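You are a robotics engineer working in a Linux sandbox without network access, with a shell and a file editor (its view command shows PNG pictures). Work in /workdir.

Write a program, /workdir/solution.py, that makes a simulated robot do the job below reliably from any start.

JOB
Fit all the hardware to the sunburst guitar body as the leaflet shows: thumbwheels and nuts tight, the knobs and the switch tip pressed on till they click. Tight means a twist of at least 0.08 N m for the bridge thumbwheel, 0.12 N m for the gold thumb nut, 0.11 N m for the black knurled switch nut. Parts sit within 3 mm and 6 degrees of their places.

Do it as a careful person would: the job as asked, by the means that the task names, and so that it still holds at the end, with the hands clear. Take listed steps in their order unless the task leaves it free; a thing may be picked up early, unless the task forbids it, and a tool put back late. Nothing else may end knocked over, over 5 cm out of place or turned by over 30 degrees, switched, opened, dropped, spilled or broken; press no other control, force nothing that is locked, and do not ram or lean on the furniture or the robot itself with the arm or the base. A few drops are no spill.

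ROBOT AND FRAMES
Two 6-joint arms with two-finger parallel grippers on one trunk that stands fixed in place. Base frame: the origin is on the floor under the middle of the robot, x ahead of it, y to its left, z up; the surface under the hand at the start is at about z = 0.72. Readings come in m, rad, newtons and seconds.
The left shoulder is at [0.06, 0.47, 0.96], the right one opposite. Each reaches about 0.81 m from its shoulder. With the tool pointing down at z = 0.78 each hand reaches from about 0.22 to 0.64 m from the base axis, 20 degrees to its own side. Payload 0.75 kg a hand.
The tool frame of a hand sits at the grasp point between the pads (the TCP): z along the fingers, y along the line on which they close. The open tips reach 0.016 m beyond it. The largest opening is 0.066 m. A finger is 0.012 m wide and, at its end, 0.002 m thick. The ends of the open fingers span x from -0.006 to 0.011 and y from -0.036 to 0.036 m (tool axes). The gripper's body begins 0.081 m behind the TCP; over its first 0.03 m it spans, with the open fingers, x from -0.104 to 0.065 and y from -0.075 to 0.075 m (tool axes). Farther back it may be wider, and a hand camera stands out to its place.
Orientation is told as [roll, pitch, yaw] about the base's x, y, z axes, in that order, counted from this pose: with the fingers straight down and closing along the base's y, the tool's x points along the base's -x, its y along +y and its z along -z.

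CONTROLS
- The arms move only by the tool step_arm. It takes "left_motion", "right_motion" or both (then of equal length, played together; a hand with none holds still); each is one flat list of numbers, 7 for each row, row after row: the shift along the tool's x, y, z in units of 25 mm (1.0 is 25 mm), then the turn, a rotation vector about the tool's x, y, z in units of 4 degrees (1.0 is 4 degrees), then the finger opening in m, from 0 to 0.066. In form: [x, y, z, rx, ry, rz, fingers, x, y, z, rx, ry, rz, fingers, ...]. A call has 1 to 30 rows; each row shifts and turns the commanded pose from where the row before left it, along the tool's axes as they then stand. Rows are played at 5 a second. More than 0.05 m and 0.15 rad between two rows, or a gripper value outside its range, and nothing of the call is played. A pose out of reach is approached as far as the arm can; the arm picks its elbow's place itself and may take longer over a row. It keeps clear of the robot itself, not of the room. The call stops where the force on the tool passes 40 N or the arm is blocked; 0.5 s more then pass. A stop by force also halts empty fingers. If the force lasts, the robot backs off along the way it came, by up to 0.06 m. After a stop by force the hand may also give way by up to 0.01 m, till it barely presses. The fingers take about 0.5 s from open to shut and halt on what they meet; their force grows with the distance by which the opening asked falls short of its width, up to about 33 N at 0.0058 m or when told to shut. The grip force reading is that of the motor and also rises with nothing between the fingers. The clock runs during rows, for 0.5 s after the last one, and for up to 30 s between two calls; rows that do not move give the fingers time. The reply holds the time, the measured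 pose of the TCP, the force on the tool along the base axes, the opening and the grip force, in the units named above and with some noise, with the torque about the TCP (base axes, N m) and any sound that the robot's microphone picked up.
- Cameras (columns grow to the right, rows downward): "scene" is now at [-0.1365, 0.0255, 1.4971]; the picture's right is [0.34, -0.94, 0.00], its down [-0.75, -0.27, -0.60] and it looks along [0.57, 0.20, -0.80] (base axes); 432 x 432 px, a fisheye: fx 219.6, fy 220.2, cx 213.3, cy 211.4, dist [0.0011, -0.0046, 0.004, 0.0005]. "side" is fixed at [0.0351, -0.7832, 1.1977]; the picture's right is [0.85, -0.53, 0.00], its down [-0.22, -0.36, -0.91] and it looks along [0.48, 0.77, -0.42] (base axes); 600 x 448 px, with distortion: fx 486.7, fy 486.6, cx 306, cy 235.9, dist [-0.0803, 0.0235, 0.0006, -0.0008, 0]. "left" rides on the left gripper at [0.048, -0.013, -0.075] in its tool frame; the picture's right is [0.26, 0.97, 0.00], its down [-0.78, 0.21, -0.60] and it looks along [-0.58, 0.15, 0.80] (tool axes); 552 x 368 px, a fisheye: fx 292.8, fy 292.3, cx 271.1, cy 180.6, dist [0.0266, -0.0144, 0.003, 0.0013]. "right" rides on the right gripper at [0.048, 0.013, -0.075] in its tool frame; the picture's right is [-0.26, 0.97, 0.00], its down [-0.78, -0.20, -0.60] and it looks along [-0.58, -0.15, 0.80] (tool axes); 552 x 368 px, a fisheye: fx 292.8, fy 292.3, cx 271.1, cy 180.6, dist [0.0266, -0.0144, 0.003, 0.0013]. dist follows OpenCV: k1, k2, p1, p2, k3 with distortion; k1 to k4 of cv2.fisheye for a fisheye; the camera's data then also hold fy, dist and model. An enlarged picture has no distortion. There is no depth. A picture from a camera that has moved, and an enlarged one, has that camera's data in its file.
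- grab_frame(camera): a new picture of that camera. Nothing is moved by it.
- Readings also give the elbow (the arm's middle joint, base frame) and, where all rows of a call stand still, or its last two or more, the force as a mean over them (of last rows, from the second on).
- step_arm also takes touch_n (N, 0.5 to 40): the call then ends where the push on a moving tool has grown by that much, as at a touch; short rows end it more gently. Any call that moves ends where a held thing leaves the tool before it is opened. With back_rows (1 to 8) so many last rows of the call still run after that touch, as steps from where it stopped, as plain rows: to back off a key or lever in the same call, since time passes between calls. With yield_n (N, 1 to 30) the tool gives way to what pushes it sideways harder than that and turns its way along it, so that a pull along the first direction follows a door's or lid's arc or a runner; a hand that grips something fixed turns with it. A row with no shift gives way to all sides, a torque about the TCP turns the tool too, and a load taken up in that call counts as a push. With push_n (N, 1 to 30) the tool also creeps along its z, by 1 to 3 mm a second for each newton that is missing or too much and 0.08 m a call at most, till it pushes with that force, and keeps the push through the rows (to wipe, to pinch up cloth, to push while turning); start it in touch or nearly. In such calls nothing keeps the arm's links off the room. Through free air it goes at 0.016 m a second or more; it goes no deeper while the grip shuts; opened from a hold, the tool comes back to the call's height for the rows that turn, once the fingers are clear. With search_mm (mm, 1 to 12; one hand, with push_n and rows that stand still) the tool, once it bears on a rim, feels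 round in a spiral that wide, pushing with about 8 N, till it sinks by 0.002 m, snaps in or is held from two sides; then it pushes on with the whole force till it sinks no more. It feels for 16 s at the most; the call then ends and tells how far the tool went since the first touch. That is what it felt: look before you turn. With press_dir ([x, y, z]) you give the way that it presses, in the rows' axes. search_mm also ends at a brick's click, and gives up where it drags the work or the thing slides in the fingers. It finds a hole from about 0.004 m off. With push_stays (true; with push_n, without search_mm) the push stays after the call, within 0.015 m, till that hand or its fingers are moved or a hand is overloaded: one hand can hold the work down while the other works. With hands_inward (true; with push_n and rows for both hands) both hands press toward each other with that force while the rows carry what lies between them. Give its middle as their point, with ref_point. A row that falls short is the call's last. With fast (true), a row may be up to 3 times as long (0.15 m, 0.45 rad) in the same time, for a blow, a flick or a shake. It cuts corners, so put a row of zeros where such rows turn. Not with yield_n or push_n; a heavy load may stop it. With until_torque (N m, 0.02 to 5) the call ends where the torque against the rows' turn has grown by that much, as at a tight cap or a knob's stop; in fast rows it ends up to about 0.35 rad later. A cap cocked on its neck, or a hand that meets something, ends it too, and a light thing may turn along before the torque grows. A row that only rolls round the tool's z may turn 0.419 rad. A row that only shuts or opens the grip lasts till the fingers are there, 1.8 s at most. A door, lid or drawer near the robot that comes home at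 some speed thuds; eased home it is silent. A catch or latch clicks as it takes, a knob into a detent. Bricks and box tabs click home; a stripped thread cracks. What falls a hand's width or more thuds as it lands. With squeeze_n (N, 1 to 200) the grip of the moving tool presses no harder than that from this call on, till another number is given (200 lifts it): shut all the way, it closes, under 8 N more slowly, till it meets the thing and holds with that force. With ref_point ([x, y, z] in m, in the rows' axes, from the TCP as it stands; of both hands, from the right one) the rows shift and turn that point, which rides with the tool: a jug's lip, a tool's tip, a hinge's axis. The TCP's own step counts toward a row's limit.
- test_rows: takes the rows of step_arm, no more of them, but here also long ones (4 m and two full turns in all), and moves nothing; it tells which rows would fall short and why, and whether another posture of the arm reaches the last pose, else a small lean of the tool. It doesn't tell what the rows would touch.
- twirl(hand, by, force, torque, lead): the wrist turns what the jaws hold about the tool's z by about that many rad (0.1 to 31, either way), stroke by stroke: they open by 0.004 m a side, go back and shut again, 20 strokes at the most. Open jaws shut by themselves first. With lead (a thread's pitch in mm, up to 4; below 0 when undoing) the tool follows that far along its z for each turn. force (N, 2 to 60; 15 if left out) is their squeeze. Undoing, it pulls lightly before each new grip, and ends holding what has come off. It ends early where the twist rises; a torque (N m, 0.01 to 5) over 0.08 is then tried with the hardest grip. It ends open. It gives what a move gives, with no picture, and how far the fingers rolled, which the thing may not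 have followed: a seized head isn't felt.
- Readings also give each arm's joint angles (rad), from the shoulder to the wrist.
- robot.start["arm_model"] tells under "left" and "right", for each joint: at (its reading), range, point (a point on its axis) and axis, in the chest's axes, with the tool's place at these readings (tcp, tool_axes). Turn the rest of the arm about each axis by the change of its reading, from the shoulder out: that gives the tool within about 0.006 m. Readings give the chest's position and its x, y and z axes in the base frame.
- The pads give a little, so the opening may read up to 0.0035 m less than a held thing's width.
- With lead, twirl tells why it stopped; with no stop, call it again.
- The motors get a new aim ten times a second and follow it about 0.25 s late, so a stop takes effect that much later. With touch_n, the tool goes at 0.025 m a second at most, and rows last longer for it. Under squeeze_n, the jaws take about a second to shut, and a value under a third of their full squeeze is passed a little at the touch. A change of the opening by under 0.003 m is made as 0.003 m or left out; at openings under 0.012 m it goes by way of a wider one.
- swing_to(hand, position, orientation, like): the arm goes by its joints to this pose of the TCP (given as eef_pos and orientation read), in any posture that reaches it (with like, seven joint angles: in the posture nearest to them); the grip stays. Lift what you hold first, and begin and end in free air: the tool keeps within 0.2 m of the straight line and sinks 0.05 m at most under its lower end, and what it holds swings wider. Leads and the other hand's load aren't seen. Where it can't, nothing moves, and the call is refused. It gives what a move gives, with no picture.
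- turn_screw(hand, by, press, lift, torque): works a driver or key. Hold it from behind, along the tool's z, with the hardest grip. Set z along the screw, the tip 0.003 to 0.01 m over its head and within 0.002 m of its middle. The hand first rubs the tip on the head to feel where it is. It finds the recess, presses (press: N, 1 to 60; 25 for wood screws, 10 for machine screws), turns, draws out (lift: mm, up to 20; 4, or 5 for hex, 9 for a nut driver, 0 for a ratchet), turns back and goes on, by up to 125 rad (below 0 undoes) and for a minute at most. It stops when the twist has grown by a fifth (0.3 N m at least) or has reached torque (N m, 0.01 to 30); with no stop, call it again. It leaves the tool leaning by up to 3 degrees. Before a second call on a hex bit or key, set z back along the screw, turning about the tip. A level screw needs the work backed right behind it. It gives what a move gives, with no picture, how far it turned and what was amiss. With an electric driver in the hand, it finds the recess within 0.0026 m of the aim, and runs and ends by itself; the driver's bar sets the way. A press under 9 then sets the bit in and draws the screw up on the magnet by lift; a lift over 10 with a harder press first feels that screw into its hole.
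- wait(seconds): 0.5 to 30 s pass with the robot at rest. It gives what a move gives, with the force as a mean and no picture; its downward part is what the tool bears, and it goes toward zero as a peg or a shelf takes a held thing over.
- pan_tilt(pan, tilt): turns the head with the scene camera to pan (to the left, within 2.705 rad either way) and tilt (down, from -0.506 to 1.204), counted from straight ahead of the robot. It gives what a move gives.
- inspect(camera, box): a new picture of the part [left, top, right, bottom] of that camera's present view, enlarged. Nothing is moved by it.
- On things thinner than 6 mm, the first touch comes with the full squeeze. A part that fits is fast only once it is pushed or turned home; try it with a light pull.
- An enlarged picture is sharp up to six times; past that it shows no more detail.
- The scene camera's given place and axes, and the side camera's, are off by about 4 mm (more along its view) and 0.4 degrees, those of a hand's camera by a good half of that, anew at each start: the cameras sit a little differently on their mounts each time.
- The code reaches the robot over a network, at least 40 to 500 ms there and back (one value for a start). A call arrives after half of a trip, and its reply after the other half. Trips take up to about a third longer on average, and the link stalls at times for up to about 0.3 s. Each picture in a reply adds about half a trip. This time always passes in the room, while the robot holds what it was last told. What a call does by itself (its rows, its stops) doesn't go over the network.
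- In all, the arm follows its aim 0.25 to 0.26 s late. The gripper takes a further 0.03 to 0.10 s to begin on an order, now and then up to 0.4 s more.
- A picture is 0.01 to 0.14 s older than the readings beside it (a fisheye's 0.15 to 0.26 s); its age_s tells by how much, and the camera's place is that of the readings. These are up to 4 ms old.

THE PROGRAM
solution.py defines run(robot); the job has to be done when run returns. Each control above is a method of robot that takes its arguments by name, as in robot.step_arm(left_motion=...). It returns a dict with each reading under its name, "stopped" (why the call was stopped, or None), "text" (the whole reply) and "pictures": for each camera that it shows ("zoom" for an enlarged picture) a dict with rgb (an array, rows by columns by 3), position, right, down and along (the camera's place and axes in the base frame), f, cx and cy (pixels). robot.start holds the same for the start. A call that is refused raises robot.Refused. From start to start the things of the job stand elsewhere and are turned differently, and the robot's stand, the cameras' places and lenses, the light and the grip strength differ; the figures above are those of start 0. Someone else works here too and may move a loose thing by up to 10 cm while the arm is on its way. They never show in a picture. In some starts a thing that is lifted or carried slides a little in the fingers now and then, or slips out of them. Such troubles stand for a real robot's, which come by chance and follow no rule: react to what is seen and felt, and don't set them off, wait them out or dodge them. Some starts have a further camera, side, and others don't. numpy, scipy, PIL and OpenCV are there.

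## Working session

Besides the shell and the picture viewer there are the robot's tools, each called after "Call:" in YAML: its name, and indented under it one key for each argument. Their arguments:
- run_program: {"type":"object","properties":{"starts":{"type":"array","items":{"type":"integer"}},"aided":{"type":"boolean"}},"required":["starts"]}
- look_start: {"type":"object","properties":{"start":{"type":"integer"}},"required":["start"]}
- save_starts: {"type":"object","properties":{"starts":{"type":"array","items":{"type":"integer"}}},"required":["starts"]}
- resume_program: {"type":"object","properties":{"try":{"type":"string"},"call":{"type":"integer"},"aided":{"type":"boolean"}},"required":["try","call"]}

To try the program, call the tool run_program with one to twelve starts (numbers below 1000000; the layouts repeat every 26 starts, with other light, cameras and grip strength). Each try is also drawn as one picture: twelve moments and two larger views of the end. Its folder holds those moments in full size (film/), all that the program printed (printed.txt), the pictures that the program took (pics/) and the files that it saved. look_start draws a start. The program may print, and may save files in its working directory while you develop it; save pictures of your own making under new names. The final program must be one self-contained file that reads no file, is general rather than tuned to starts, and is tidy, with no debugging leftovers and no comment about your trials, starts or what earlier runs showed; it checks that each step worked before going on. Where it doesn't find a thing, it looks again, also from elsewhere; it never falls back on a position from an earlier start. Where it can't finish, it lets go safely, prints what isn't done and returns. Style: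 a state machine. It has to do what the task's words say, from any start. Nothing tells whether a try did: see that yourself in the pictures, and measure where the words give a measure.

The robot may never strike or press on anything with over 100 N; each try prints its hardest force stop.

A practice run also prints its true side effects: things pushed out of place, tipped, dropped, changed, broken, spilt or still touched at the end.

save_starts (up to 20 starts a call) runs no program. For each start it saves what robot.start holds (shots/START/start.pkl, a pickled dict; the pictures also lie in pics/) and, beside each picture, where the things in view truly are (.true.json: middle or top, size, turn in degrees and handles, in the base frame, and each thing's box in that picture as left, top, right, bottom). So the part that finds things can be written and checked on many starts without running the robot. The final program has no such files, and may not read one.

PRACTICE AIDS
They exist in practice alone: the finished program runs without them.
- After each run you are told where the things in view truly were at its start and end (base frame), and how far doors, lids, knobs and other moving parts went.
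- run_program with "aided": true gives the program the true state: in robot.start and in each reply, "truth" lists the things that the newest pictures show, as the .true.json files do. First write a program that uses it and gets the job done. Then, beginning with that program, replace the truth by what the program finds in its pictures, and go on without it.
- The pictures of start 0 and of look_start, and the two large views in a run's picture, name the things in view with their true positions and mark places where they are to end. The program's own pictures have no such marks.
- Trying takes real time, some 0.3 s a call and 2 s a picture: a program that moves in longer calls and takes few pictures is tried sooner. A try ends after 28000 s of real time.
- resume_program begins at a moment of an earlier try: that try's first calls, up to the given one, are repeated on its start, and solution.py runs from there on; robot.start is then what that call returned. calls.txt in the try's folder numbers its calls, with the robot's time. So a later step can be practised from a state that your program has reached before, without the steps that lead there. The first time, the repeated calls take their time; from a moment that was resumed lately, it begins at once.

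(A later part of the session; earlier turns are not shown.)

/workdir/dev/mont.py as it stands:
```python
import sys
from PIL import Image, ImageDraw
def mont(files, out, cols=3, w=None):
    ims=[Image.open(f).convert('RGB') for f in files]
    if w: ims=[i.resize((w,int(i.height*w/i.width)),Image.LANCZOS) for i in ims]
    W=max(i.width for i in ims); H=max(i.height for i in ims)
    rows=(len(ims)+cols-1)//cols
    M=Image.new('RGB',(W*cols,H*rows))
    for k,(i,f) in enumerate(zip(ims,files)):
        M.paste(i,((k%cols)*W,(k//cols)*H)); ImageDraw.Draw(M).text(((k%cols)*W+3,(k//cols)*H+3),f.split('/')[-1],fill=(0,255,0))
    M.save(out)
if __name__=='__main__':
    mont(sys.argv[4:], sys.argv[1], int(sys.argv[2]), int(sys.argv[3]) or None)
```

```bash
cd /workdir; for s in 7 59 10; do echo == $s; cat runs/016_start$s/printed.txt; grep -E "PLAN|STATUS|STROKE|RANGE|held|grasp error|heard" runs/016_start$s/log.txt | cut -c1-170; done
```

```text
== 7
PLAN thumbwheel right False 0.235 tilt 0 end [-102.   16.    0.]
grasp error [-0.   0.9 -1.   5.6 -2.2 -0.7]
grasp error [-0.8  0.2 -0.9  2.9  1.7 -0.4]
held True 0.0176 [ 0.5  0.  -1.3  2.3 17.9 -0.8]
PLAN thumbwheel left True 0.000869 tilt 0 end [-37.1 102.    2. ]
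grasp error [ 0.9  2.1 -1.6  4.6  2.7 -0.5]
grasp error [-0.3 -0.5  0.2 -0.3 -2.5  0.2]
held True 0.0168 [ 0.9 -0.2 -0.4 18.6 24.2  0.2]
RANGE 90 -192
STATUS hover xyz [ 1.  -1.8 42.1] axis [0.2 0.5] yaw 0.35
STATUS near xyz [-0.  -0.3 31.1] axis [0.2 0.3] yaw 0.0326
STATUS ready xyz [-0.9  0.2 23.5] axis [-0.1  0.2] yaw -0.06
STATUS peck xyz [-0.7 -0.4 20.1] axis [0.3 0.2] yaw -0.141
STATUS wiggle xyz [-0.6 -0.4 18.5] axis [ 0.1 -0.2] yaw 0.176
STATUS half xyz [-0.7 -0.5 11.2] axis [ 0.3 -0.2] yaw 0.233
STATUS down xyz [-1.3 -0.9  6.6] axis [0.7 0.1] yaw 0.187
STROKE 0 turned 282 total 0.78 ok True xyz 0.22 -0.19 3.62 stop False
STROKE 1 turned 282 total 1.57 ok True xyz 0.18 -0.14 2.96 stop False
STROKE 2 turned 282 total 2.35 ok True xyz 0.21 -0.15 2.37 stop False
STROKE 3 turned 280 total 3.13 ok True xyz 0.20 -0.13 1.80 stop False
STROKE 4 turned 10 total 3.15 ok True xyz 0.21 -0.13 1.80 stop True
STROKE 5 turned 16 total 3.20 ok True xyz 0.18 -0.10 1.79 stop True
L t 207 rows 16 touch [-11.6  -0.8  -1.9  16.2  23.2   0.8] F [-0.5 -1.3  1.3] Mz 0.03 gap 0 stopped in row 16 (left hand): the held thing left the tool; the commanded po
STROKE 6 turned 282 total 3.98 ok False xyz 0.00 0.00 1.79 stop True
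STATUS left xyz [5.3 3.2 6. ] axis [1.3 0.2] yaw -4.09e-11
PLAN tailpiece right False 0.269 tilt 8 end [-54.  28.   0.]
grasp error [ 0.3 -0.7 -0.3  3.7 -4.8 -0.4]
grasp error [-0.8 -0.4 -0.2  1.9 -1.8 -0.6]
held True 0.0182 [-1.  -0.5  0.2 38.  -7.4 -9. ]
PLAN tailpiece left True 0.319 tilt 8 end [ -0.  149.2   3.5]
grasp error [ 0.1  0.3  1.7  4.6 14.2  5.6]
grasp error [-0.8 -1.3 -0.3 -5.4  7.7 -0. ]
held True 0.0182 [  1.3   0.5  -0.9 -32.    3.2   5.4]
STATUS hover xyz [ 0.4  0.8 43.8] axis [0.2 0.3] yaw 0.12
STATUS near xyz [-0.1 -1.8 31.1] axis [0.1 0.2] yaw 0.0477
STATUS ready xyz [ 0.3 -0.9 23.7] axis [-0.   0.3] yaw 0.142
STATUS peck xyz [ 0.9 -0.6 22. ] axis [-0.4  0.2] yaw -0.108
STATUS wiggle xyz [ 2.6 -1.8 22. ] axis [-0.7  0.3] yaw -0.163
STATUS ready xyz [-0.3 -0.4 22.3] axis [ 0.1 -0.2] yaw -0.197
STATUS peck xyz [-0.3 -0.5 22. ] axis [-0.2 -0.1] yaw -0.204
STATUS wiggle xyz [ 2.3 -0.8 21.9] axis [-0.3  0.2] yaw -0.014
STATUS ready xyz [ 0.9  0.8 22.4] axis [ 0.1 -0.3] yaw 0.0324
STATUS peck xyz [ 0.3  0.3 21.9] axis [-0.1  0.2] yaw 0.216
STATUS wiggle xyz [ 1.8 -0.6 22.1] axis [-0.1  0.2] yaw 0.0427
STATUS ready xyz [ 1.  -1.9 25. ] axis [-0.3  0.3] yaw -0.194
STATUS peck xyz [-1.  -0.2 22.1] axis [-0.   0.2] yaw 0.17
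STATUS wiggle xyz [-1.   1.2 21.9] axis [-0.1 -0.2] yaw 0.211
STATUS ready xyz [-1.8  0.8 24.8] axis [ 0.2 -0.1] yaw -0.279
STATUS peck xyz [-0.1 -0.7 21.9] axis [-0.   0.1] yaw 0.173
STATUS wiggle xyz [ 0.8 -0.1 21.9] axis [-0.1 -0.1] yaw 0.529
STATUS ready xyz [-0.2 -0.1 23.4] axis [ 0.3 -0.2] yaw 0.227
STATUS peck xyz [ 0.7  0.1 21.8] axis [-0.2 -0.2] yaw -0.089
STATUS wiggle xyz [ 0.9  0.6 21.9] axis [-0.2 -0. ] yaw 0.133
STATUS half xyz [ 2.  -1.  21.7] axis [-0.3  0.3] yaw 0.0619
STATUS down xyz [ 3.9 -3.1 12. ] axis [-10.4   0.7] yaw -0.204
STATUS left xyz [ 3.9 -2.9  2. ] axis [ 0.2 -9.9] yaw -0.827
PLAN thumb nut right False 1.23e-06 tilt 0 end [-102.   16.    0.]
grasp error [-1.3  0.2 -0.3 -2.8  6.5 -0.6]
grasp error [ 1.2  0.4  1.1 -4.6 -7.9 -0.6]
held True 0.0143 [ 1.  -0.   0.7 -4.4  5.8  1.7]
PLAN thumb nut left True 0.14 tilt 0 end [-41.1 149.2  15. ]
grasp error [-0.1  0.3 -2.1  9.3  1.7 -4.9]
grasp error [ 0.6 -0.4  0.4 -2.5 -4.2  1.3]
held True 0.0146 [ 1.2 -0.  -0.6  6.3  0.7  3.6]
RANGE 96 -186
STATUS hover xyz [-0.8 -1.7 44.3] axis [0.5 0.2] yaw 0.071
STATUS near xyz [ 2.   1.  26.8] axis [-0.5 -0.1] yaw 0.0883
STATUS ready xyz [-0.7  0.2 25.5] axis [ 0.3 -0.1] yaw -0.171
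STATUS peck xyz [-0.1 -1.1 20.1] axis [0.1 0.3] yaw -0.111
STROKE 0 turned 282 total 0.78 ok False xyz 0.00 0.00 20.10 stop False
STROKE 1 turned 282 total 1.57 ok False xyz 0.00 0.00 20.10 stop False
STROKE 2 turned 282 total 2.35 ok False xyz 0.00 0.00 20.10 stop False
STROKE 3 turned 282 total 3.13 ok False xyz 0.00 0.00 20.10 stop False
STROKE 4 turned 282 total 3.92 ok False xyz 0.00 0.00 20.10 stop False
STROKE 5 turned 282 total 4.70 ok False xyz 0.00 0.00 20.10 stop False
STROKE 6 turned 282 total 5.48 ok False xyz 0.00 0.00 20.10 stop False
STROKE 7 turned 282 total 6.26 ok False xyz 0.00 0.00 20.10 stop False
STROKE 8 turned 282 total 7.05 ok False xyz 0.00 0.00 20.10 stop False
STROKE 9 turned 282 total 7.83 ok False xyz 0.00 0.00 20.10 stop False
STROKE 10 turned 282 total 8.61 ok False xyz 0.00 0.00 20.10 stop False
STROKE 11 turned 282 total 9.40 ok False xyz 0.00 0.00 20.10 stop False
STROKE 12 turned 282 total 10.18 ok False xyz 0.00 0.00 20.10 stop False
STROKE 13 turned 282 total 10.96 ok False xyz 0.00 0.00 20.10 stop False
STATUS left xyz [ 0.   0.  20.1] axis [ 0. -0.] yaw 0
== 59
PLAN black pickup left True 0.602 tilt 8 end [  0.   46.1 -13.5]
grasp error [ 0.1  0.6 -0.3 -3.3  0.2 -4.2]
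grasp error [ 0.1  0.5 -1.  -1.5  0.   0.7]
held True 0.0374 [ 0.4 -0.  -1.   3.8 -0.1  1.8]
STATUS hover xyz [ 0.3  0.5 17.8] axis [ 0.1 -0.1] yaw 0.231
STATUS near xyz [0.6 0.8 6.3] axis [ 0.3 -0.1] yaw 0.312
STATUS ready xyz [-0.2  0.3  2.6] axis [ 0. -0.] yaw 0.0785
STATUS peck xyz [-1.1 -0.2 -0.5] axis [-0.1 -0. ] yaw -0.021
STATUS wiggle xyz [-0.9  0.3 -5.6] axis [-0.1  0.2] yaw 0.0969
STATUS half xyz [-0.9 -0.4 -8.4] axis [-0.2  0.2] yaw 0.0354
STATUS down xyz [ -0.7  -0.  -11.6] axis [-0.   0.1] yaw 0.0793
STATUS left xyz [ -0.8   0.5 -13.3] axis [ 0.4 -0.1] yaw 0.0471
PLAN copper coil left True 2.25 tilt 20 end [  0.    0.  -13.5]
grasp error [  1.9   1.6   1.3  -2.3 -12.6   7. ]
grasp error [ 1.7 -1.  -0.4  6.3 -0.2  1.7]
held True 0.0151 [  1.9  -0.3   0.8  13.2 -18.7   0. ]
STATUS hover xyz [ 0.1 -3.1 21.1] axis [-0.4  0.5] yaw 0.187
STATUS near xyz [ 1.6 -0.6  3.7] axis [-0.2  0.2] yaw 0.0214
STATUS ready xyz [-2.1  3.7  4.1] axis [ 0.6 -0.9] yaw -0.12
STATUS peck xyz [-1.2  1.6  0.9] axis [ 0.4 -0.7] yaw 0.00944
STATUS wiggle xyz [ 1.3 -1.2 -1.4] axis [ 0.1 -0.4] yaw 0.371
STATUS half xyz [ 1.2 -0.6 -7.2] axis [-0.   0.1] yaw 0.163
STATUS down xyz [  1.4  -0.5 -11.8] axis [-0.1  0.1] yaw 0.0636
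STATUS left xyz [  1.    1.2 -11.9] axis [ 0.2 -0.4] yaw -0.17
PLAN pickup ring left True 0.95 tilt 8 end [-0.  46.1  0.5]
grasp error [ 0.7  0.6 -1.1  1.8  4.2  6.4]
grasp error [ 0.9  0.  -1.1 -2.7 -8.2 -1.3]
held True 0.0454 [-0.1 -0.1 -1.4 -7.9  1.3  0.3]
STATUS hover xyz [ 1.2 -1.  33.7] axis [ 0.1 -0.3] yaw -0.409
STATUS near xyz [-1.3  1.2 19.2] axis [0.2 0.1] yaw 0.164
STATUS ready xyz [ 0.6 -0.8 14.6] axis [-0.2  0.5] yaw 0.0345
STATUS peck xyz [ 0.5  0.4 10.3] axis [-0.1  0.2] yaw 0.0296
STATUS half xyz [0.1 0.6 6.5] axis [0.1 0.1] yaw -0.0874
STATUS down xyz [-0.5  0.5  2.6] axis [0.1 0.1] yaw -0.154
STATUS left xyz [-0.7  1.1  1. ] axis [ 0.3 -0. ] yaw 0.0952
PLAN coil cover left True 2.4 tilt 20 end [0.  0.  0.5]
grasp error [ 0.9  2.  28.   7.8 -0.8 -5.7]
grasp error [ 0.8  2.1 35.9  8.3 -0.9 -5.7]
held True 0 [-25.2   2.6  54.8 -27.5 -95.4 -14.4]
STATUS hover xyz [ 0.6 -1.1 31.4] axis [-0.1  0.4] yaw -0.0876
STATUS near xyz [-0.1 -0.8 21. ] axis [0.2 0.3] yaw 0.0604
STATUS ready xyz [-0.8 -0.4 15.3] axis [-0.1 -0.2] yaw 0.0702
STATUS peck xyz [ 1.1 -1.   8.3] axis [-0.3 -0.2] yaw 0.0537
STATUS half xyz [-0.6 -0.3  3.4] axis [-0.1 -0.2] yaw -0.125
STATUS down xyz [-0.2 -0.7 -1.5] axis [-0.1 -0.1] yaw -0.254
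STATUS left xyz [-0.2 -0.6 -2. ] axis [-0.1 -0.1] yaw -0.253
== 10
PLAN washer right True 1.74 tilt 15 end [ 86.2 -90.9   3. ]
grasp error [-0.4  0.4 -0.3  4.8 -1.2  0.7]
grasp error [ 1.1  1.4  1.   3.6 -4.7  1.6]
held True 0.0304 [  1.2  -0.   -0.3  52.9  48.6 -12.7]
R t 65.5 rows 18 miss [-46.  -54.4   2.9 -30.7   6.5 212.9] F [ 0.5 -1.   0.1] Mz 0.03 gap 0 stopped in row 13 (right hand): the held thing left the tool; the commanded p
STATUS hover xyz [-2.3 -0.6 23.9] axis [ 0.7 -0.1] yaw 0.0872
STATUS near xyz [ 1.  -0.5 24.2] axis [-0.1  0.1] yaw -0.472
STATUS ready xyz [ 2.2 -0.7 22.8] axis [-0.8  0.2] yaw 0.083
STATUS peck xyz [ 8.9  0.1 14.6] axis [-2.4 -0.2] yaw 0.133
STATUS wiggle xyz [10.6  0.2 11.1] axis [-2.5 -0.2] yaw 0.136
STATUS ready xyz [ 8.2  0.3 11.7] axis [-2.4 -0.3] yaw -0.0341
STATUS peck xyz [ 3.9  0.3 11.4] axis [-0.7 -0.1] yaw -0.0176
STATUS wiggle xyz [ 1.7  0.1 11.4] axis [-0.2  0.3] yaw 0.224
STATUS ready xyz [-1.1  0.2 11.9] axis [0.7 0.1] yaw 0.222
STATUS peck xyz [0.4 0.6 9.4] axis [ 0.1 -0.1] yaw 0.0557
STATUS wiggle xyz [0.7 0.5 8.7] axis [-0.2 -0. ] yaw -0.167
STATUS ready xyz [-3.1  0.5  8.7] axis [ 0.8 -0.1] yaw -0.101
STATUS peck xyz [0.6 0.7 2.5] axis [-0.1 -0.1] yaw -0.107
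STATUS half xyz [1.  0.6 2. ] axis [-0.3 -0. ] yaw 0.0937
STATUS down xyz [1.  0.6 2.1] axis [-0.3 -0. ] yaw 0.0932
STATUS left xyz [ 0.3 20.   3.3] axis [-0.2 -0.4] yaw 1.69
PLAN switch nut right False 0.000687 tilt 0 end [-90. -68.   0.]
grasp error [ 1.   1.1  1.4  8.4 -5.4 -0.5]
grasp error [ 1.7  0.6  0.   3.  -5.5  5.5]
held True 0.0156 [ 2.1  0.   0.3  4.7 -5.6  7.4]
PLAN switch nut left True 3.41 tilt 28 end [ 86.2 -90.9   1.6]
grasp error [ 1.1  0.9 -0.8 -3.5  6.   3.3]
grasp error [ 0.   1.7 -1.3  3.4  5.2  1.3]
held True 0.0158 [ -0.7  -0.   -0.4  -5.9 -16.1   5.6]
RANGE 342 288
STATUS hover xyz [ 2.2 -2.8 30.5] axis [0.3 0.2] yaw -0.344
STATUS near xyz [-1.4  1.7 13. ] axis [0.6 0.1] yaw -0.903
STATUS ready xyz [ 0.3 -0.5 12.3] axis [0.1 0.1] yaw 0.283
STATUS peck xyz [-0.5  0.1  7.6] axis [-2.3  0.9] yaw 0.472
STROKE 0 turned 54 total 0.15 ok True xyz -0.31 0.98 7.33 stop False
STROKE 1 turned 54 total 0.30 ok True xyz -0.08 0.98 6.99 stop False
STROKE 2 turned 54 total 0.45 ok True xyz -0.32 1.02 7.02 stop False
STROKE 3 turned 54 total 0.60 ok True xyz -0.33 0.98 6.87 stop False
STROKE 4 turned 54 total 0.75 ok True xyz 0.01 0.72 6.47 stop False
STROKE 5 turned 54 total 0.90 ok True xyz -0.22 0.92 6.48 stop False
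STROKE 6 turned 54 total 1.05 ok True xyz -0.26 0.97 6.40 stop False
STROKE 7 turned 54 total 1.20 ok True xyz -0.11 0.88 6.12 stop False
STROKE 8 turned 54 total 1.35 ok True xyz 0.01 0.97 5.84 stop False
STROKE 9 turned 54 total 1.50 ok True xyz -0.07 0.79 5.69 stop False
STROKE 10 turned 54 total 1.65 ok True xyz -0.05 0.70 5.62 stop False
STROKE 11 turned 54 total 1.80 ok True xyz -0.52 0.95 5.74 stop False
STROKE 12 turned 54 total 1.95 ok True xyz 0.01 0.94 5.18 stop False
STROKE 13 turned 54 total 2.10 ok True xyz -0.01 0.75 5.04 stop False
STROKE 14 turned 54 total 2.25 ok True xyz -0.33 1.02 5.16 stop False
STROKE 15 turned 54 total 2.40 ok True xyz -0.35 0.97 4.99 stop False
STROKE 16 turned 54 total 2.55 ok True xyz -0.42 0.99 4.89 stop False
STROKE 17 turned 54 total 2.70 ok True xyz -0.39 0.97 4.72 stop False
STROKE 18 turned 54 total 2.85 ok True xyz -0.40 0.97 4.60 stop False
STROKE 19 turned 54 total 3.00 ok True xyz -0.24 0.95 4.27 stop False
STROKE 20 turned 54 total 3.15 ok True xyz -0.00 0.64 3.78 stop False
STROKE 21 turned 54 total 3.30 ok True xyz -0.73 1.00 4.31 stop False
STROKE 22 turned 54 total 3.46 ok True xyz -0.77 0.95 4.14 stop False
STROKE 23 turned 54 total 3.61 ok True xyz -0.77 1.00 3.96 stop False
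STROKE 24 turned 54 total 3.76 ok True xyz -1.16 1.04 4.03 stop False
STATUS left xyz [-2.4  0.4  5.1] axis [0.3 0.9] yaw -0.00522
```

```bash
cd /workdir; python3 - <<'E'
import os,glob,re
for s in (7,59,10):
    d=f'runs/016_start{s}'
    fs=sorted(glob.glob(d+'/v/*.pkl')); t=[os.path.getmtime(f) for f in fs]
    L=open(d+'/log.txt').read().split('\n'); clock=0; c={}
    for l in L:
        m=re.match(r'[LR] t ([\d.]+)',l)
        if m: clock=float(m[1])
        m=re.match(r'picture (\d+)',l)
        if m: c[int(m[1])]=clock
    print(s,len(fs),'pictures; real',t[-1]-t[0],'sim',clock)
    print([(i+1,int(t[i]-t[0]),int(c[i+1])) for i in range(0,len(fs),8)])
E
head -30 runs/016_start7/calls.txt; ls runs/016_start7 runs/016_start7/pics | head -30
```

```text
7 116 pictures; real 1874.7508454322815 sim 564.0
[(1, 0, 9), (9, 94, 48), (17, 180, 84), (25, 291, 120), (33, 393, 142), (41, 648, 200), (49, 793, 235), (57, 909, 271), (65, 994, 290), (73, 1084, 308), (81, 1195, 328), (89, 1285, 356), (97, 1406, 392), (105, 1618, 453), (113, 1837, 544)]
59 66 pictures; real 745.3061587810516 sim 255.0
[(1, 0, 9), (9, 103, 55), (17, 176, 76), (25, 293, 108), (33, 384, 134), (41, 490, 166), (49, 579, 189), (57, 674, 220), (65, 742, 244)]
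10 76 pictures; real 1823.6733038425446 sim 455.0
[(1, 0, 9), (9, 103, 53), (17, 196, 72), (25, 367, 98), (33, 498, 127), (41, 623, 165), (49, 699, 186), (57, 1049, 266), (65, 1410, 349), (73, 1771, 432)]
1 5.4 s step_arm
2 9.4 s step_arm
3 10.7 s pan_tilt
4 10.8 s grab_frame
5 11.1 s inspect
6 16.5 s step_arm
7 16.6 s grab_frame
8 16.9 s inspect
9 20.4 s step_arm
10 20.5 s grab_frame
11 25.0 s step_arm
12 25.0 s grab_frame
13 28.7 s step_arm
14 28.8 s grab_frame
15 35.5 s step_arm
16 37.7 s step_arm
17 37.8 s grab_frame
18 43.1 s step_arm
19 44.0 s step_arm
20 48.8 s step_arm
21 48.9 s grab_frame
22 49.2 s inspect
23 52.7 s step_arm
24 52.8 s grab_frame
25 57.5 s step_arm
26 57.6 s grab_frame
27 61.3 s step_arm
28 61.4 s grab_frame
29 68.1 s step_arm
30 70.3 s step_arm
runs/016_start7:
calls.txt
film
film.png
log.txt
o
pics
printed.txt
solution.py
v

runs/016_start7/pics:
000_left.json
000_left.png
000_right.json
000_right.png
000_scene.json
000_scene.png
000_side.json
000_side.png
006_scene.json
006_scene.png
007_zoom.json
007_zoom.png
010_left.json
010_left.png
011_zoom.json
011_zoom.png
013_left.json
013_left.png
```

View /workdir/runs/016_start7/film.png

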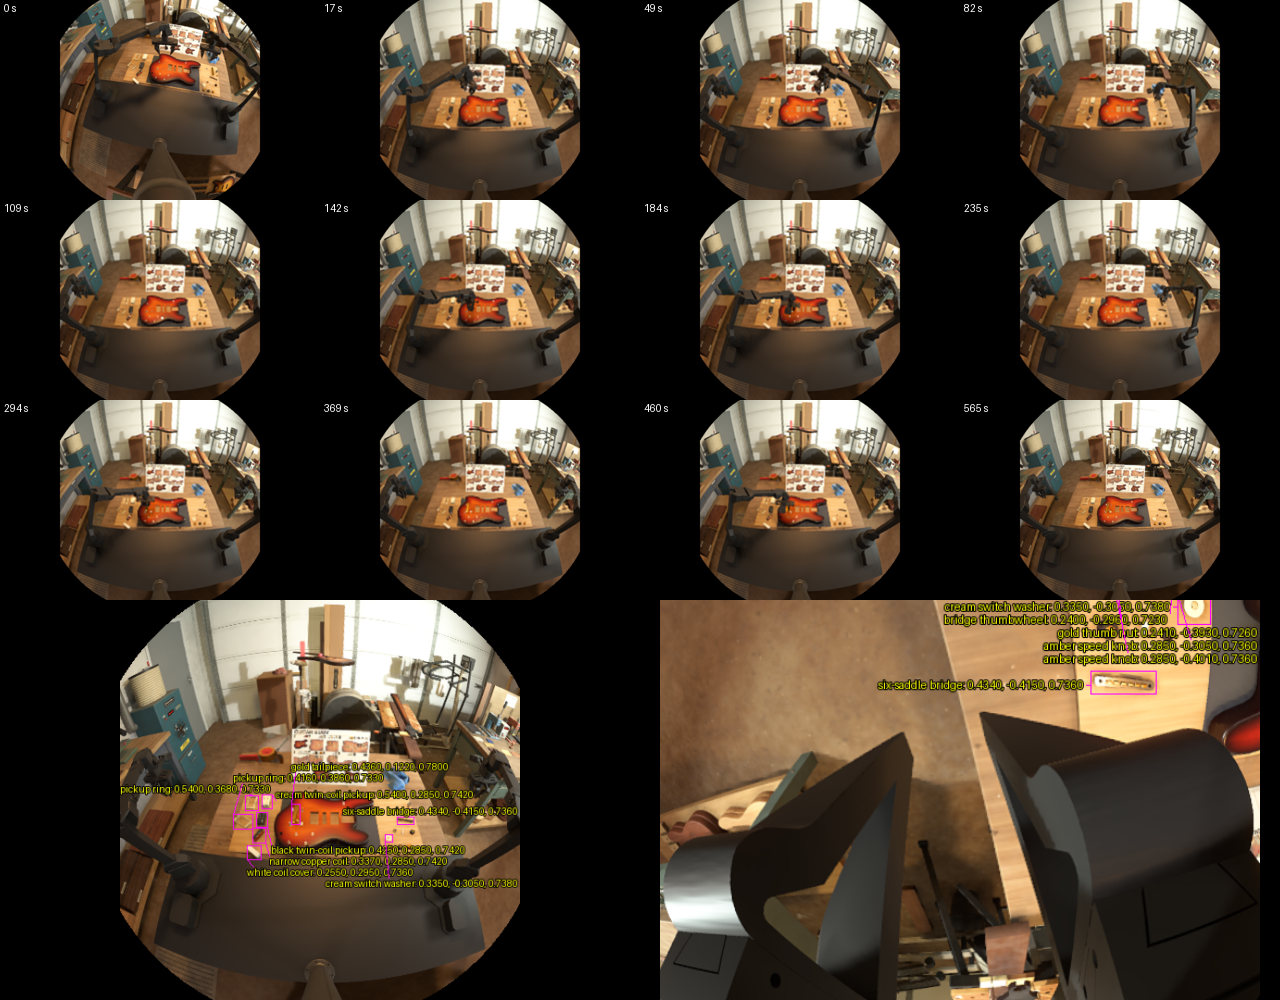

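```bash
cd /workdir; grep -n -B7 "STATUS" runs/016_start7/log.txt | sed -n '66,112p' | cut -c1-210; ls runs/016_start7/o | sed -n '52,66p'
```

```text
317:STATUS ready xyz [ 0.3 -0.9 23.7] axis [-0.   0.3] yaw 0.142
318-L t 283 rows 6 touch [ 0.8 -0.5  2.2 -2.6 -2.6 -1. ] F [-4.5  3.9  5.2] Mz 0.01 gap 18.2   
319-picture 62 left 346 
320-  update 62 doubt 1.88 body 0.08/347 by [-0.3  0.5 -0.6] [0.1 0.1 0. ]
321-  update 62 doubt 0.819 part 0.85/1531 by [-0. -0.  0.] [-0.  -0.2 -0.1]
322:STATUS peck xyz [ 0.9 -0.6 22. ] axis [-0.4  0.2] yaw -0.108
323-L t 287 rows 13 touch [ 2.4 -1.8  2.2 -5.2 -9.3 -2.2] F [-3.7  3.4  2.4] Mz 0.00 gap 18.2   
324-picture 63 left 347 
325-  update 63 doubt 1.97 body 0.08/342 by [-0.4  0.4 -0.7] [0.1 0.1 0. ]
326-  update 63 doubt 0.818 part 0.85/1536 by [-0. -0.  0.] [ 0.  -0.2 -0. ]
327:STATUS wiggle xyz [ 2.6 -1.8 22. ] axis [-0.7  0.3] yaw -0.163
328-L t 288 rows 3 miss [-0.2 -0.4 -1.9  2.4  1.9 -3.5] F [-0.6 -0.8 -4.5] Mz -0.03 gap 18.2   
329-picture 64 left 345 
330-  update 64 doubt 1.97 body 0.08/341 by [-0.4  0.5 -0.7] [0.1 0.1 0. ]
331-  update 64 doubt 0.812 part 0.85/1528 by [-0. -0.  0.] [ 0.1 -0.   0. ]
332:STATUS ready xyz [-0.3 -0.4 22.3] axis [ 0.1 -0.2] yaw -0.197
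333-L t 290 rows 6 touch [-0.3 -0.5  2.1  2.3 -1.1 -4.4] F [-1.9  1.   5.4] Mz 0.00 gap 18.2   
334-picture 65 left 345 
335-  update 65 doubt 2.03 body 0.08/342 by [-0.4  0.6 -0.8] [0.1 0.1 0. ]
336-  update 65 doubt 0.812 part 0.87/1531 by [-0.  -0.   0.1] [-0.  -0.2  0. ]
337:STATUS peck xyz [-0.3 -0.5 22. ] axis [-0.2 -0.1] yaw -0.204
338-L t 294 rows 13 touch [ 2.3 -0.7  2.1 -3.8 -4.3 -0.3] F [-3.1  3.7  1.7] Mz -0.02 gap 18.2   
339-picture 66 left 345 
340-  update 66 doubt 2.1 body 0.09/331 by [-0.4  0.5 -0.7] [0.1 0.1 0. ]
341-  update 66 doubt 0.812 part 0.87/1534 by [-0. -0.  0.] [-0. -0.  0.]
342:STATUS wiggle xyz [ 2.3 -0.8 21.9] axis [-0.3  0.2] yaw -0.014
343-L t 295 rows 3 miss [ 1.   0.7 -1.8  5.1  2.   0.4] F [ 1.7 -1.4 -4.7] Mz 0.00 gap 18.2   
344-picture 67 left 345 
345-  update 67 doubt 2.11 body 0.08/327 by [-0.4  0.5 -0.7] [0.1 0.1 0. ]
346-  update 67 doubt 0.812 part 0.86/1532 by [-0. -0.  0.] [0. 0. 0.]
347:STATUS ready xyz [ 0.9  0.8 22.4] axis [ 0.1 -0.3] yaw 0.0324
348-L t 297 rows 5 touch [ 0.3  0.4  2.1 -3.5 -2.2  4. ] F [ 3.9 -2.3 -0.8] Mz 0.01 gap 18.2   
349-picture 68 left 344 
350-  update 68 doubt 2.13 body 0.08/342 by [-0.6  0.6 -0.9] [0.1 0.1 0. ]
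351-  update 68 doubt 0.809 part 0.87/1529 by [ 0. -0.  0.] [-0. -0. -0.]
352:STATUS peck xyz [ 0.3  0.3 21.9] axis [-0.1  0.2] yaw 0.216
353-L t 300 rows 13 touch [ 1.7 -0.5  2.3 -3.9 -2.5  0.6] F [-3.8  5.6 -0.1] Mz 0.01 gap 18.2   
354-picture 69 left 344 
355-  update 69 doubt 2.15 body 0.08/359 by [-0.4  0.6 -0.7] [0.1 0.1 0. ]
356-  update 69 doubt 0.809 part 0.87/1527 by [ 0. -0.  0.] [-0. -0.  0.]
357:STATUS wiggle xyz [ 1.8 -0.6 22.1] axis [-0.1  0.2] yaw 0.0427
358-L t 302 rows 3 miss [ 0.9 -1.9  0.8 -5.1 -4.5 -3.5] F [ 5.1 -4.3 -3.4] Mz 0.01 gap 18.2   
359-picture 70 left 344 
360-  update 70 doubt 2.14 body 0.08/392 by [-0.5  0.7 -1. ] [0.1 0.1 0. ]
361-  update 70 doubt 0.809 part 0.86/1529 by [ 0. -0.  0.] [-0. -0.  0.]
362:STATUS ready xyz [ 1.  -1.9 25. ] axis [-0.3  0.3] yaw -0.194
363-L t 304 rows 7 touch [-1.  -0.1  2.3 -4.3 -0.6  3. ] F [ 0.6 -1.7  4.8] Mz 0.04 gap 18.2   
0052_tailpiece.jpg
0053_tailpiece.jpg
0054_tailpiece.jpg
0055_tailpiece.jpg
0056_tailpiece.jpg
0057_tailpiece.jpg
0058_tailpiece.jpg
0059_tailpiece.jpg
0060_tailpiece.jpg
0061_tailpiece.jpg
0062_tailpiece.jpg
0063_tailpiece.jpg
0064_tailpiece.jpg
0065_tailpiece.jpg
0066_tailpiece.jpg
```

```bash
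cd /workdir/runs/016_start7/o; python3 ../../../dev/mont.py /tmp/m1.png 3 520 0057* 0058* 0059* 0061* 0065* 0078*; sed -n '285,316p' ../log.txt | cut -c1-200
```

```text
grasp error [ 0.1  0.3  1.7  4.6 14.2  5.6]
L t 268 rows 3 miss [-0.7 -1.5 -0.4 -7.4 -1.  -1. ] F [ 0.2 -0.9  2.7] Mz 0.03 gap 31.1   
picture 56 left 349 
  update 56 doubt 3.2 body 0.20/1205 board 0.01/136 by [-2.8 -0.5 -1.4] [ 0.1  0.2 -0.2]
  update 56 doubt 1.32 board 0.13/143 by [ 0.  -0.1  0.3] [-0. -0. -0.]
  update 56 doubt 2.95 part 0.67/1748 by [-0.3 -0.2 -0.2] [-0.5  0.1 -0.1]
grasp error [-0.8 -1.3 -0.3 -5.4  7.7 -0. ]
L t 270 rows 2 touch [-0.3 -0.6 -0.2 -3.  -0.4 -0.4] F [-2.   3.2  5.6] Mz 0.02 gap 18.2   
L t 271 rows 6 miss [-1.1  1.4 -6.7 10.5  2.7  0.3] F [ 1.5 -2.1 -5. ] Mz 0.04 gap 18.2   
picture 57 left 350 
  update 57 doubt 2.92 body 0.25/846 board 0.00/75 by [-2.4 -0.5 -1.9] [ 0.2  0.2 -0.2]
  update 57 doubt 1.33 board 0.13/79 by [ 0.1 -0.1  0.5] [-0. -0.  0.]
  update 57 doubt 6.69 part 0.80/1544 by [-0.1  0.2  0.4] [ 1.4 -0.1 -0. ]
held True 0.0182 [  1.3   0.5  -0.9 -32.    3.2   5.4]
L t 276 rows 18 miss [ -1.    0.7   2.4 -14.6  -0.7  -0.3] F [ 5.5 -6.8 -2.5] Mz 0.04 gap 18.2   
L t 277 rows 3 miss [0.3 1.  1.3 1.6 2.5 1.6] F [-0.3  2.3  0.7] Mz 0.03 gap 18.2   
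picture 58 left 293 
  update 58 doubt 2.3 body 0.08/688 board 0.33/65 by [-1.1  1.5 -2.4] [ 0.3  0.1 -0.2]
  update 58 doubt 1.49 board 0.49/71 by [-0.3  0.3 -0.3] [0.1 0.1 0. ]
picture 59 left 348 
  update 59 doubt 1.89 body 0.05/502 by [-0.2  0.2 -0.4] [ 0.  0. -0.]
  update 59 doubt 0.829 part 0.85/1536 by [-0.   0.   0.1] [-0.3  0.1  0. ]
STATUS hover xyz [ 0.4  0.8 43.8] axis [0.2 0.3] yaw 0.12
L t 279 rows 6 miss [-0.  -1.8  2.1 -1.1  0.2  0.6] F [-0.6  0.8  1.2] Mz 0.02 gap 18.2   
picture 60 left 348 
  update 60 doubt 1.6 body 0.08/374 by [-0.2  0.4 -0.6] [0.1 0.1 0. ]
  update 60 doubt 0.823 part 0.85/1537 by [-0.  -0.   0.1] [-0.1  0.1  0. ]
STATUS near xyz [-0.1 -1.8 31.1] axis [0.1 0.2] yaw 0.0477
L t 281 rows 6 miss [ 0.3 -0.8 -0.5 -4.5 -0.8  2.4] F [ 1.  -1.5  2.1] Mz 0.03 gap 18.2   
picture 61 left 346 
  update 61 doubt 1.8 body 0.08/342 by [-0.4  0.5 -0.8] [0.1 0.1 0. ]
  update 61 doubt 0.818 part 0.85/1529 by [-0.  0.  0.] [-0.1  0.   0. ]
```

View /tmp/m1.png

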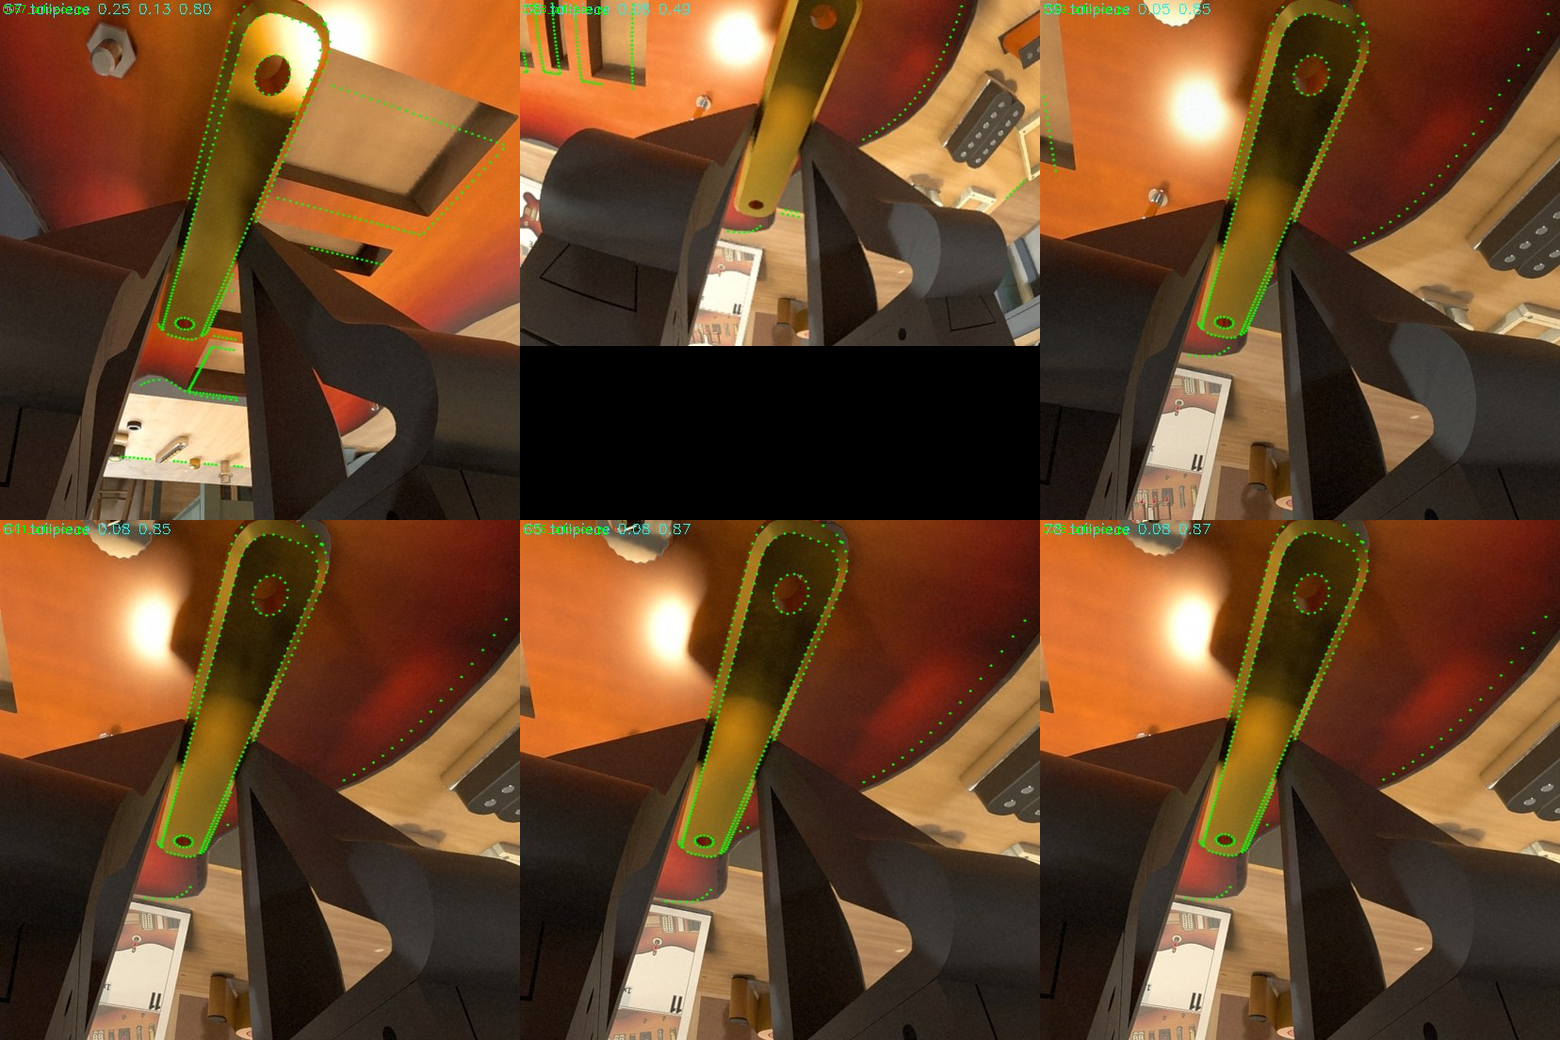

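```bash
cd /workdir; grep -n "STROKE 2" runs/016_start7/log.txt | head -1; sed -n '176,232p' runs/016_start7/log.txt | cut -c1-330
```

```text
175:STROKE 2 turned 282 total 2.35 ok True xyz 0.21 -0.15 2.37 stop False
L t 179 rows 1 miss [-1.1 -0.2  0.2 -5.5  1.5 -0.3] F [ 2.8 -2.9 -2. ] Mz -0.04 gap 25.8   
L t 180 rows 2 touch [ 0.2  0.3  0.3 -2.2  0.6  1.8] F [ 3.3 -5.2 -0.3] Mz -0.02 gap 17.4   
L t 184 rows 16 touch [ 0.6  0.3  0.7  1.4  1.1 30.6] F [ 3.5 -7.2 -0.6] Mz 0.21 gap 17.1  {'fast': np.True_, 'until_torque': 0.2} 
L t 185 rows 2 touch [ 1.   0.5  0.2 -0.6 -0.2  1.7] F [ 5.7 -7.  -3.6] Mz 0.06 gap 26.3   
L t 189 rows 17 miss [ 0.5  0.4 -0.7  3.   2.1 -2.7] F [ 6.2 -6.8 -3. ] Mz -0.01 gap 26.3  {'fast': np.True_} 
picture 39 left 1122 
  update 39 doubt 11 fit 0.78/356 by [-1.1  0.3 -0.9] [ 0.1  0.1 -0.1]
  update 39 doubt 7.36 part 0.64/1027 by [-1.3 -0.6  1.3] [-0.4  0.6 -0. ]
STROKE 3 turned 280 total 3.13 ok True xyz 0.20 -0.13 1.80 stop False
L t 190 rows 1 miss [ 0.4  0.5  1.1 -6.1  0.2  6.8] F [ 6.6 -6.8 -2.2] Mz -0.07 gap 26.3   
L t 191 rows 2 touch [-0.2  0.1  0.4 -0.5 -1.7  4.6] F [ 4.  -3.9 -2.4] Mz 0.00 gap 16.8   
L t 192 rows 16 touch [    3.5     0.7     1.2    -1.7     1.7 -1535.9] F [ 3.6 -5.4  3.5] Mz -0.05 gap 17.6 stopped in row 3 (left hand): the torque grew by the amount asked; the commanded pose is now the measured one {'fast': np.True_, 'until_torque': 0.2} 
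L t 193 rows 2 touch [-0.4  0.9 -0.6  1.   0.1  7.1] F [ 2.4 -4.2  0.2] Mz 0.01 gap 26.6   
L t 194 rows 2 miss [-1.2  2.9 -2.6  2.2  0.8  6.4] F [ 4.7 -5.8 -3.2] Mz 0.02 gap 26.6  {'fast': np.True_} 
picture 40 left 1072 
  update 40 doubt 10 fit 0.76/350 by [-1.   0.5 -0.9] [ 0.2  0.2 -0. ]
  update 40 doubt 7.06 part 0.64/1014 by [-1.2 -0.6  1.8] [-0.2  0.6 -0. ]
STROKE 4 turned 10 total 3.15 ok True xyz 0.21 -0.13 1.80 stop True
L t 196 rows 2 miss [ 1.   0.1  1.4 -2.2 -0.1  3.4] F [-4.1  5.9  0.9] Mz -0.04 gap 26.6   
L t 197 rows 2 touch [-0.1 -0.3  0.6  4.1  3.   1.2] F [-4.8  6.7  1.8] Mz -0.05 gap 16.8   
L t 198 rows 16 touch [    4.4     3.2     1.7    -1.6     5.9 -1638.9] F [-0.9  1.4  2.5] Mz -0.08 gap 17.6 stopped in row 3 (left hand): the torque grew by the amount asked; the commanded pose is now the measured one {'fast': np.True_, 'until_torque': 0.2} 
L t 199 rows 2 touch [-0.   0.1 -0.   1.4 -1.5 16.9] F [ 1.3 -1.3  1.2] Mz 0.02 gap 25.8   
L t 200 rows 3 miss [-0.5  0.3 -1.7  1.1  1.5 15. ] F [ 4.9 -6.2 -2.5] Mz 0.01 gap 25.8  {'fast': np.True_} 
picture 41 left 1106 
  update 41 doubt 10.4 fit 0.78/355 by [-0.7  0.3 -0.7] [ 0.1  0.1 -0. ]
  update 41 doubt 7.35 part 0.64/1022 by [-1.  -0.5  1.5] [-0.3  0.5 -0. ]
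STROKE 5 turned 16 total 3.20 ok True xyz 0.18 -0.10 1.79 stop True
L t 202 rows 2 miss [-0.6  0.2 -0.9  3.2 -1.4  3.2] F [ 2.1 -2.  -3.3] Mz 0.02 gap 25.8   
L t 203 rows 2 touch [ 0.1 -0.3  0.3  1.2 -0.6 -0.9] F [ 2.4 -2.9 -2.2] Mz -0.06 gap 17.6   
L t 207 rows 16 touch [-11.6  -0.8  -1.9  16.2  23.2   0.8] F [-0.5 -1.3  1.3] Mz 0.03 gap 0 stopped in row 16 (left hand): the held thing left the tool; the commanded pose is now the measured one {'fast': np.True_} 
L t 208 rows 2 touch [-0.4 -0.5  0.1 -0.   0.1 -0. ] F [-1.7  2.1  0. ] Mz -0.09 gap 26   
L t 212 rows 17 miss [ 16.4  19.3   4.4  17.3  -2.3 -12.5] F [-1.5 12.   8.1] Mz -0.40 gap 26.9  {'fast': np.True_} 
picture 42 left 995 
  update 42 doubt 9.69 fit 0.17/347 by [-0.9 -0.8  0. ] [-0.   0.  -0.1]
  update 42 doubt 10.3 part 0.06/914 by [-0.   0.8 -1. ] [ 0.1 -0.1 -0. ]
  update 42 doubt 17.5 part 0.22/1070 by [ 4.1 -0.4 15.5] [-0.   1.5  0.2]
STROKE 6 turned 282 total 3.98 ok False xyz 0.00 0.00 1.79 stop True
L t 214 rows 2 touch [-0.6 -0.2  0.1  1.   0.4  7. ] F [-3.3 13.2  7.2] Mz -0.39 gap 24.9   
L t 216 rows 6 miss [-18.3 -18.6  -8.4 -12.2   5.5   3.5] F [ 1.8 -2.1 -2.7] Mz -0.01 gap 24.1   
picture 43 left 293 
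  update 43 doubt 1.58 body 0.25/368 board 0.59/117 by [-0.   0.8 -0.3] [0.1 0.1 0. ]
  update 43 doubt 0.776 board 0.59/117 by [0.1 0.4 0.5] [ 0.1  0.  -0. ]
picture 44 left 1307 
  update 44 doubt 8.88 fit 0.14/334 by [-0.1  0.2 -0. ] [0. 0. 0.]
  update 44 doubt 13.9 part 0.10/887 by [2.6 0.1 3.5] [-0.9 -0.4  0.1]
  update 44 doubt 30.2 part 0.60/906 by [6.7 3.8 2.6] [-0.   1.1  0. ]
  update 44 doubt 81.6 part 0.60/902 by [6.9 3.9 2.3] [-0.2  1.   0. ]
STATUS left xyz [5.3 3.2 6. ] axis [1.3 0.2] yaw -4.09e-11
L t 222 rows 26 miss [ -3.7   3.   -6.2 -24.4  -2.8  15.1] F [4.3 1.8 1. ] Mz 0.04 gap 24.1   
L t 223 rows 2 miss [ 0.2 -2.   0.2 -7.2 -3.1 -4.2] F [4.  1.7 2. ] Mz 0.06 gap 24.1   
PLAN tailpiece right False 0.269 tilt 8 end [-54.  28.   0.]
R t 227 rows 13 miss [ -2.   -1.5  -2.8 -10.5  15.5   4. ] F [-6.  -0.3  1.4] Mz -0.01 gap 31.4   
R t 229 rows 7 miss [ 2.   0.2  0.1  2.4 -5.3 -1.8] F [ 0.  -0.5  1.5] Mz 0.05 gap 31.4   
picture 45 right 293 
  update 45 doubt 2.6 board 0.23/262 by [-0.4 -0.  -0.6] [-0.   0.1 -0. ]
picture 46 right 441 
  update 46 doubt 3.93 board 0.28/342 by [-0.3  0.2 -0.3] [0. 0. 0.]
```

```bash
cd /workdir; grep -n -A14 "PLAN coil cover" runs/016_start59/log.txt | cut -c1-420; grep -A26 "PLAN washer" runs/016_start10/log.txt | cut -c1-400
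```

```text
254:PLAN coil cover left True 2.4 tilt 20 end [0.  0.  0.5]
255-L t 210 rows 23 miss [ 1.2  7.5 -3.7 27.  -3.8  5.8] F [ 0.2 -1.8  3. ] Mz 0.10 gap 33.5   
256-L t 212 rows 7 miss [-0.9  0.5  6.6  5.3  1.3 -2.2] F [ 0.8 -0.3  2.8] Mz 0.08 gap 33.5   left hand out of reach, approached as far as the arm can: row 6 (row 6: the arm would meet the robot's body; short by 0.004 m and 0.0 rad)
257-picture 53 left 293 
258-  update 53 doubt 2.37 board 0.77/263 by [-0.  -0.3  0.1] [-0. -0. -0.]
259-picture 54 left 697 
260-  update 54 doubt 2.83 board 0.85/377 by [0.1 0.  0. ] [-0. -0.  0.]
261-  update 54 doubt 25.3 part 0.94/981 by [-2.1  1.2  0.2] [0.1 0.1 0.1]
262-L t 214 rows 7 miss [ 0.9  2.1 28.   6.9 -0.3 -5.8] F [ 0.  -1.6  2.5] Mz 0.10 gap 33.5   left hand out of reach, approached as far as the arm can: row 1 (row 1: the arm would meet the robot's body; short by 0.004 m and 0.0 rad)
263-picture 55 left 701 
264-  update 55 doubt 2.95 board 0.85/340 by [ 0. -0.  0.] [-0. -0.  0.]
265-  update 55 doubt 1.72 part 0.93/987 by [ 0.  0. -0.] [-0.   0.1 -0. ]
266-grasp error [ 0.9  2.  28.   7.8 -0.8 -5.7]
267-L t 216 rows 8 miss [ 0.8  2.  35.9  7.8 -0.8 -5.6] F [ 0.5 -1.1  2.2] Mz 0.08 gap 33.5   left hand out of reach, approached as far as the arm can: row 1 (row 1: the arm would meet the robot's body; short by 0.003 m and 0.0 rad)
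268-picture 56 left 701 
PLAN washer right True 1.74 tilt 15 end [ 86.2 -90.9   3. ]
R t 51.1 rows 17 miss [ -1.5  -4.5  -6.6 -24.2   3.3   3. ] F [-0.1  0.6  2.1] Mz 0.06 gap 46   
R t 53.2 rows 7 miss [ 0.6  0.2  1.5  2.2  0.8 -1.9] F [0.5 0.  2.8] Mz 0.10 gap 46   
picture 9 right 293 
  update 9 doubt 1.77 body 0.32/743 board 0.76/300 by [ 0.8 -0.9  1.2] [ 0.   0.  -0.1]
  update 9 doubt 2.77 board 0.80/310 by [-0.4 -0.1 -0. ] [-0.  0. -0.]
picture 10 right 1242 
  update 10 doubt 0 board 0.00/154 by [-0. -0.  0.] [0. 0. 0.]
  update 10 doubt 43.3 part 0.74/1910 by [-2.1  1.7  1.3] [ 0.1  0.2 -0. ]
R t 56 rows 6 miss [-0.5  0.4 -0.2  5.  -0.8  0.9] F [0.  0.7 2.2] Mz 0.06 gap 46   
picture 11 right 1256 
  update 11 doubt 0 board 0.00/165 by [-0. -0.  0.] [0. 0. 0.]
  update 11 doubt 11.3 part 0.72/2131 by [-0.1 -0.   0.2] [0. 0. 0.]
grasp error [-0.4  0.4 -0.3  4.8 -1.2  0.7]
R t 57.5 rows 2 miss [ 1.1  1.4  1.1  4.4 -5.3  1.8] F [-1.8 -1.8  4.1] Mz 0.09 gap 46   
picture 12 right 1197 
  update 12 doubt 7.35 board 0.90/275 by [0.  0.1 0.1] [ 0. -0.  0.]
  update 12 doubt 6.86 part 0.69/2124 by [0.  0.  0.1] [ 0. -0.  0.]
grasp error [ 1.1  1.4  1.   3.6 -4.7  1.6]
R t 59.3 rows 2 touch [-0.   0.1 -0.3  0.   0.   0. ] F [-3.  -2.2  3. ] Mz 0.04 gap 30.4   
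R t 61.2 rows 6 miss [-1.1 -0.9 -2.1 -9.7  7.4  1.9] F [ 0.8 -0.3 -4.3] Mz -0.04 gap 30.4   
picture 13 right 1203 
  update 13 doubt 12.9 part 0.59/1802 by [0.7 0.1 0.8] [-3.3  2.5 -0. ]
  update 13 doubt 26.8 part 0.59/1795 by [0.6 0.1 0.9] [-3.4  2.6 -0. ]
  update 13 doubt 63.7 part 0.59/1795 by [0.6 0.1 0.9] [-3.4  2.6 -0. ]
held True 0.0304 [  1.2  -0.   -0.3  52.9  48.6 -12.7]
R t 65.5 rows 18 miss [-46.  -54.4   2.9 -30.7   6.5 212.9] F [ 0.5 -1.   0.1] Mz 0.03 gap 0 stopped in row 13 (right hand): the held thing left the tool; the commanded pose is now the measured one  heard: thud
```

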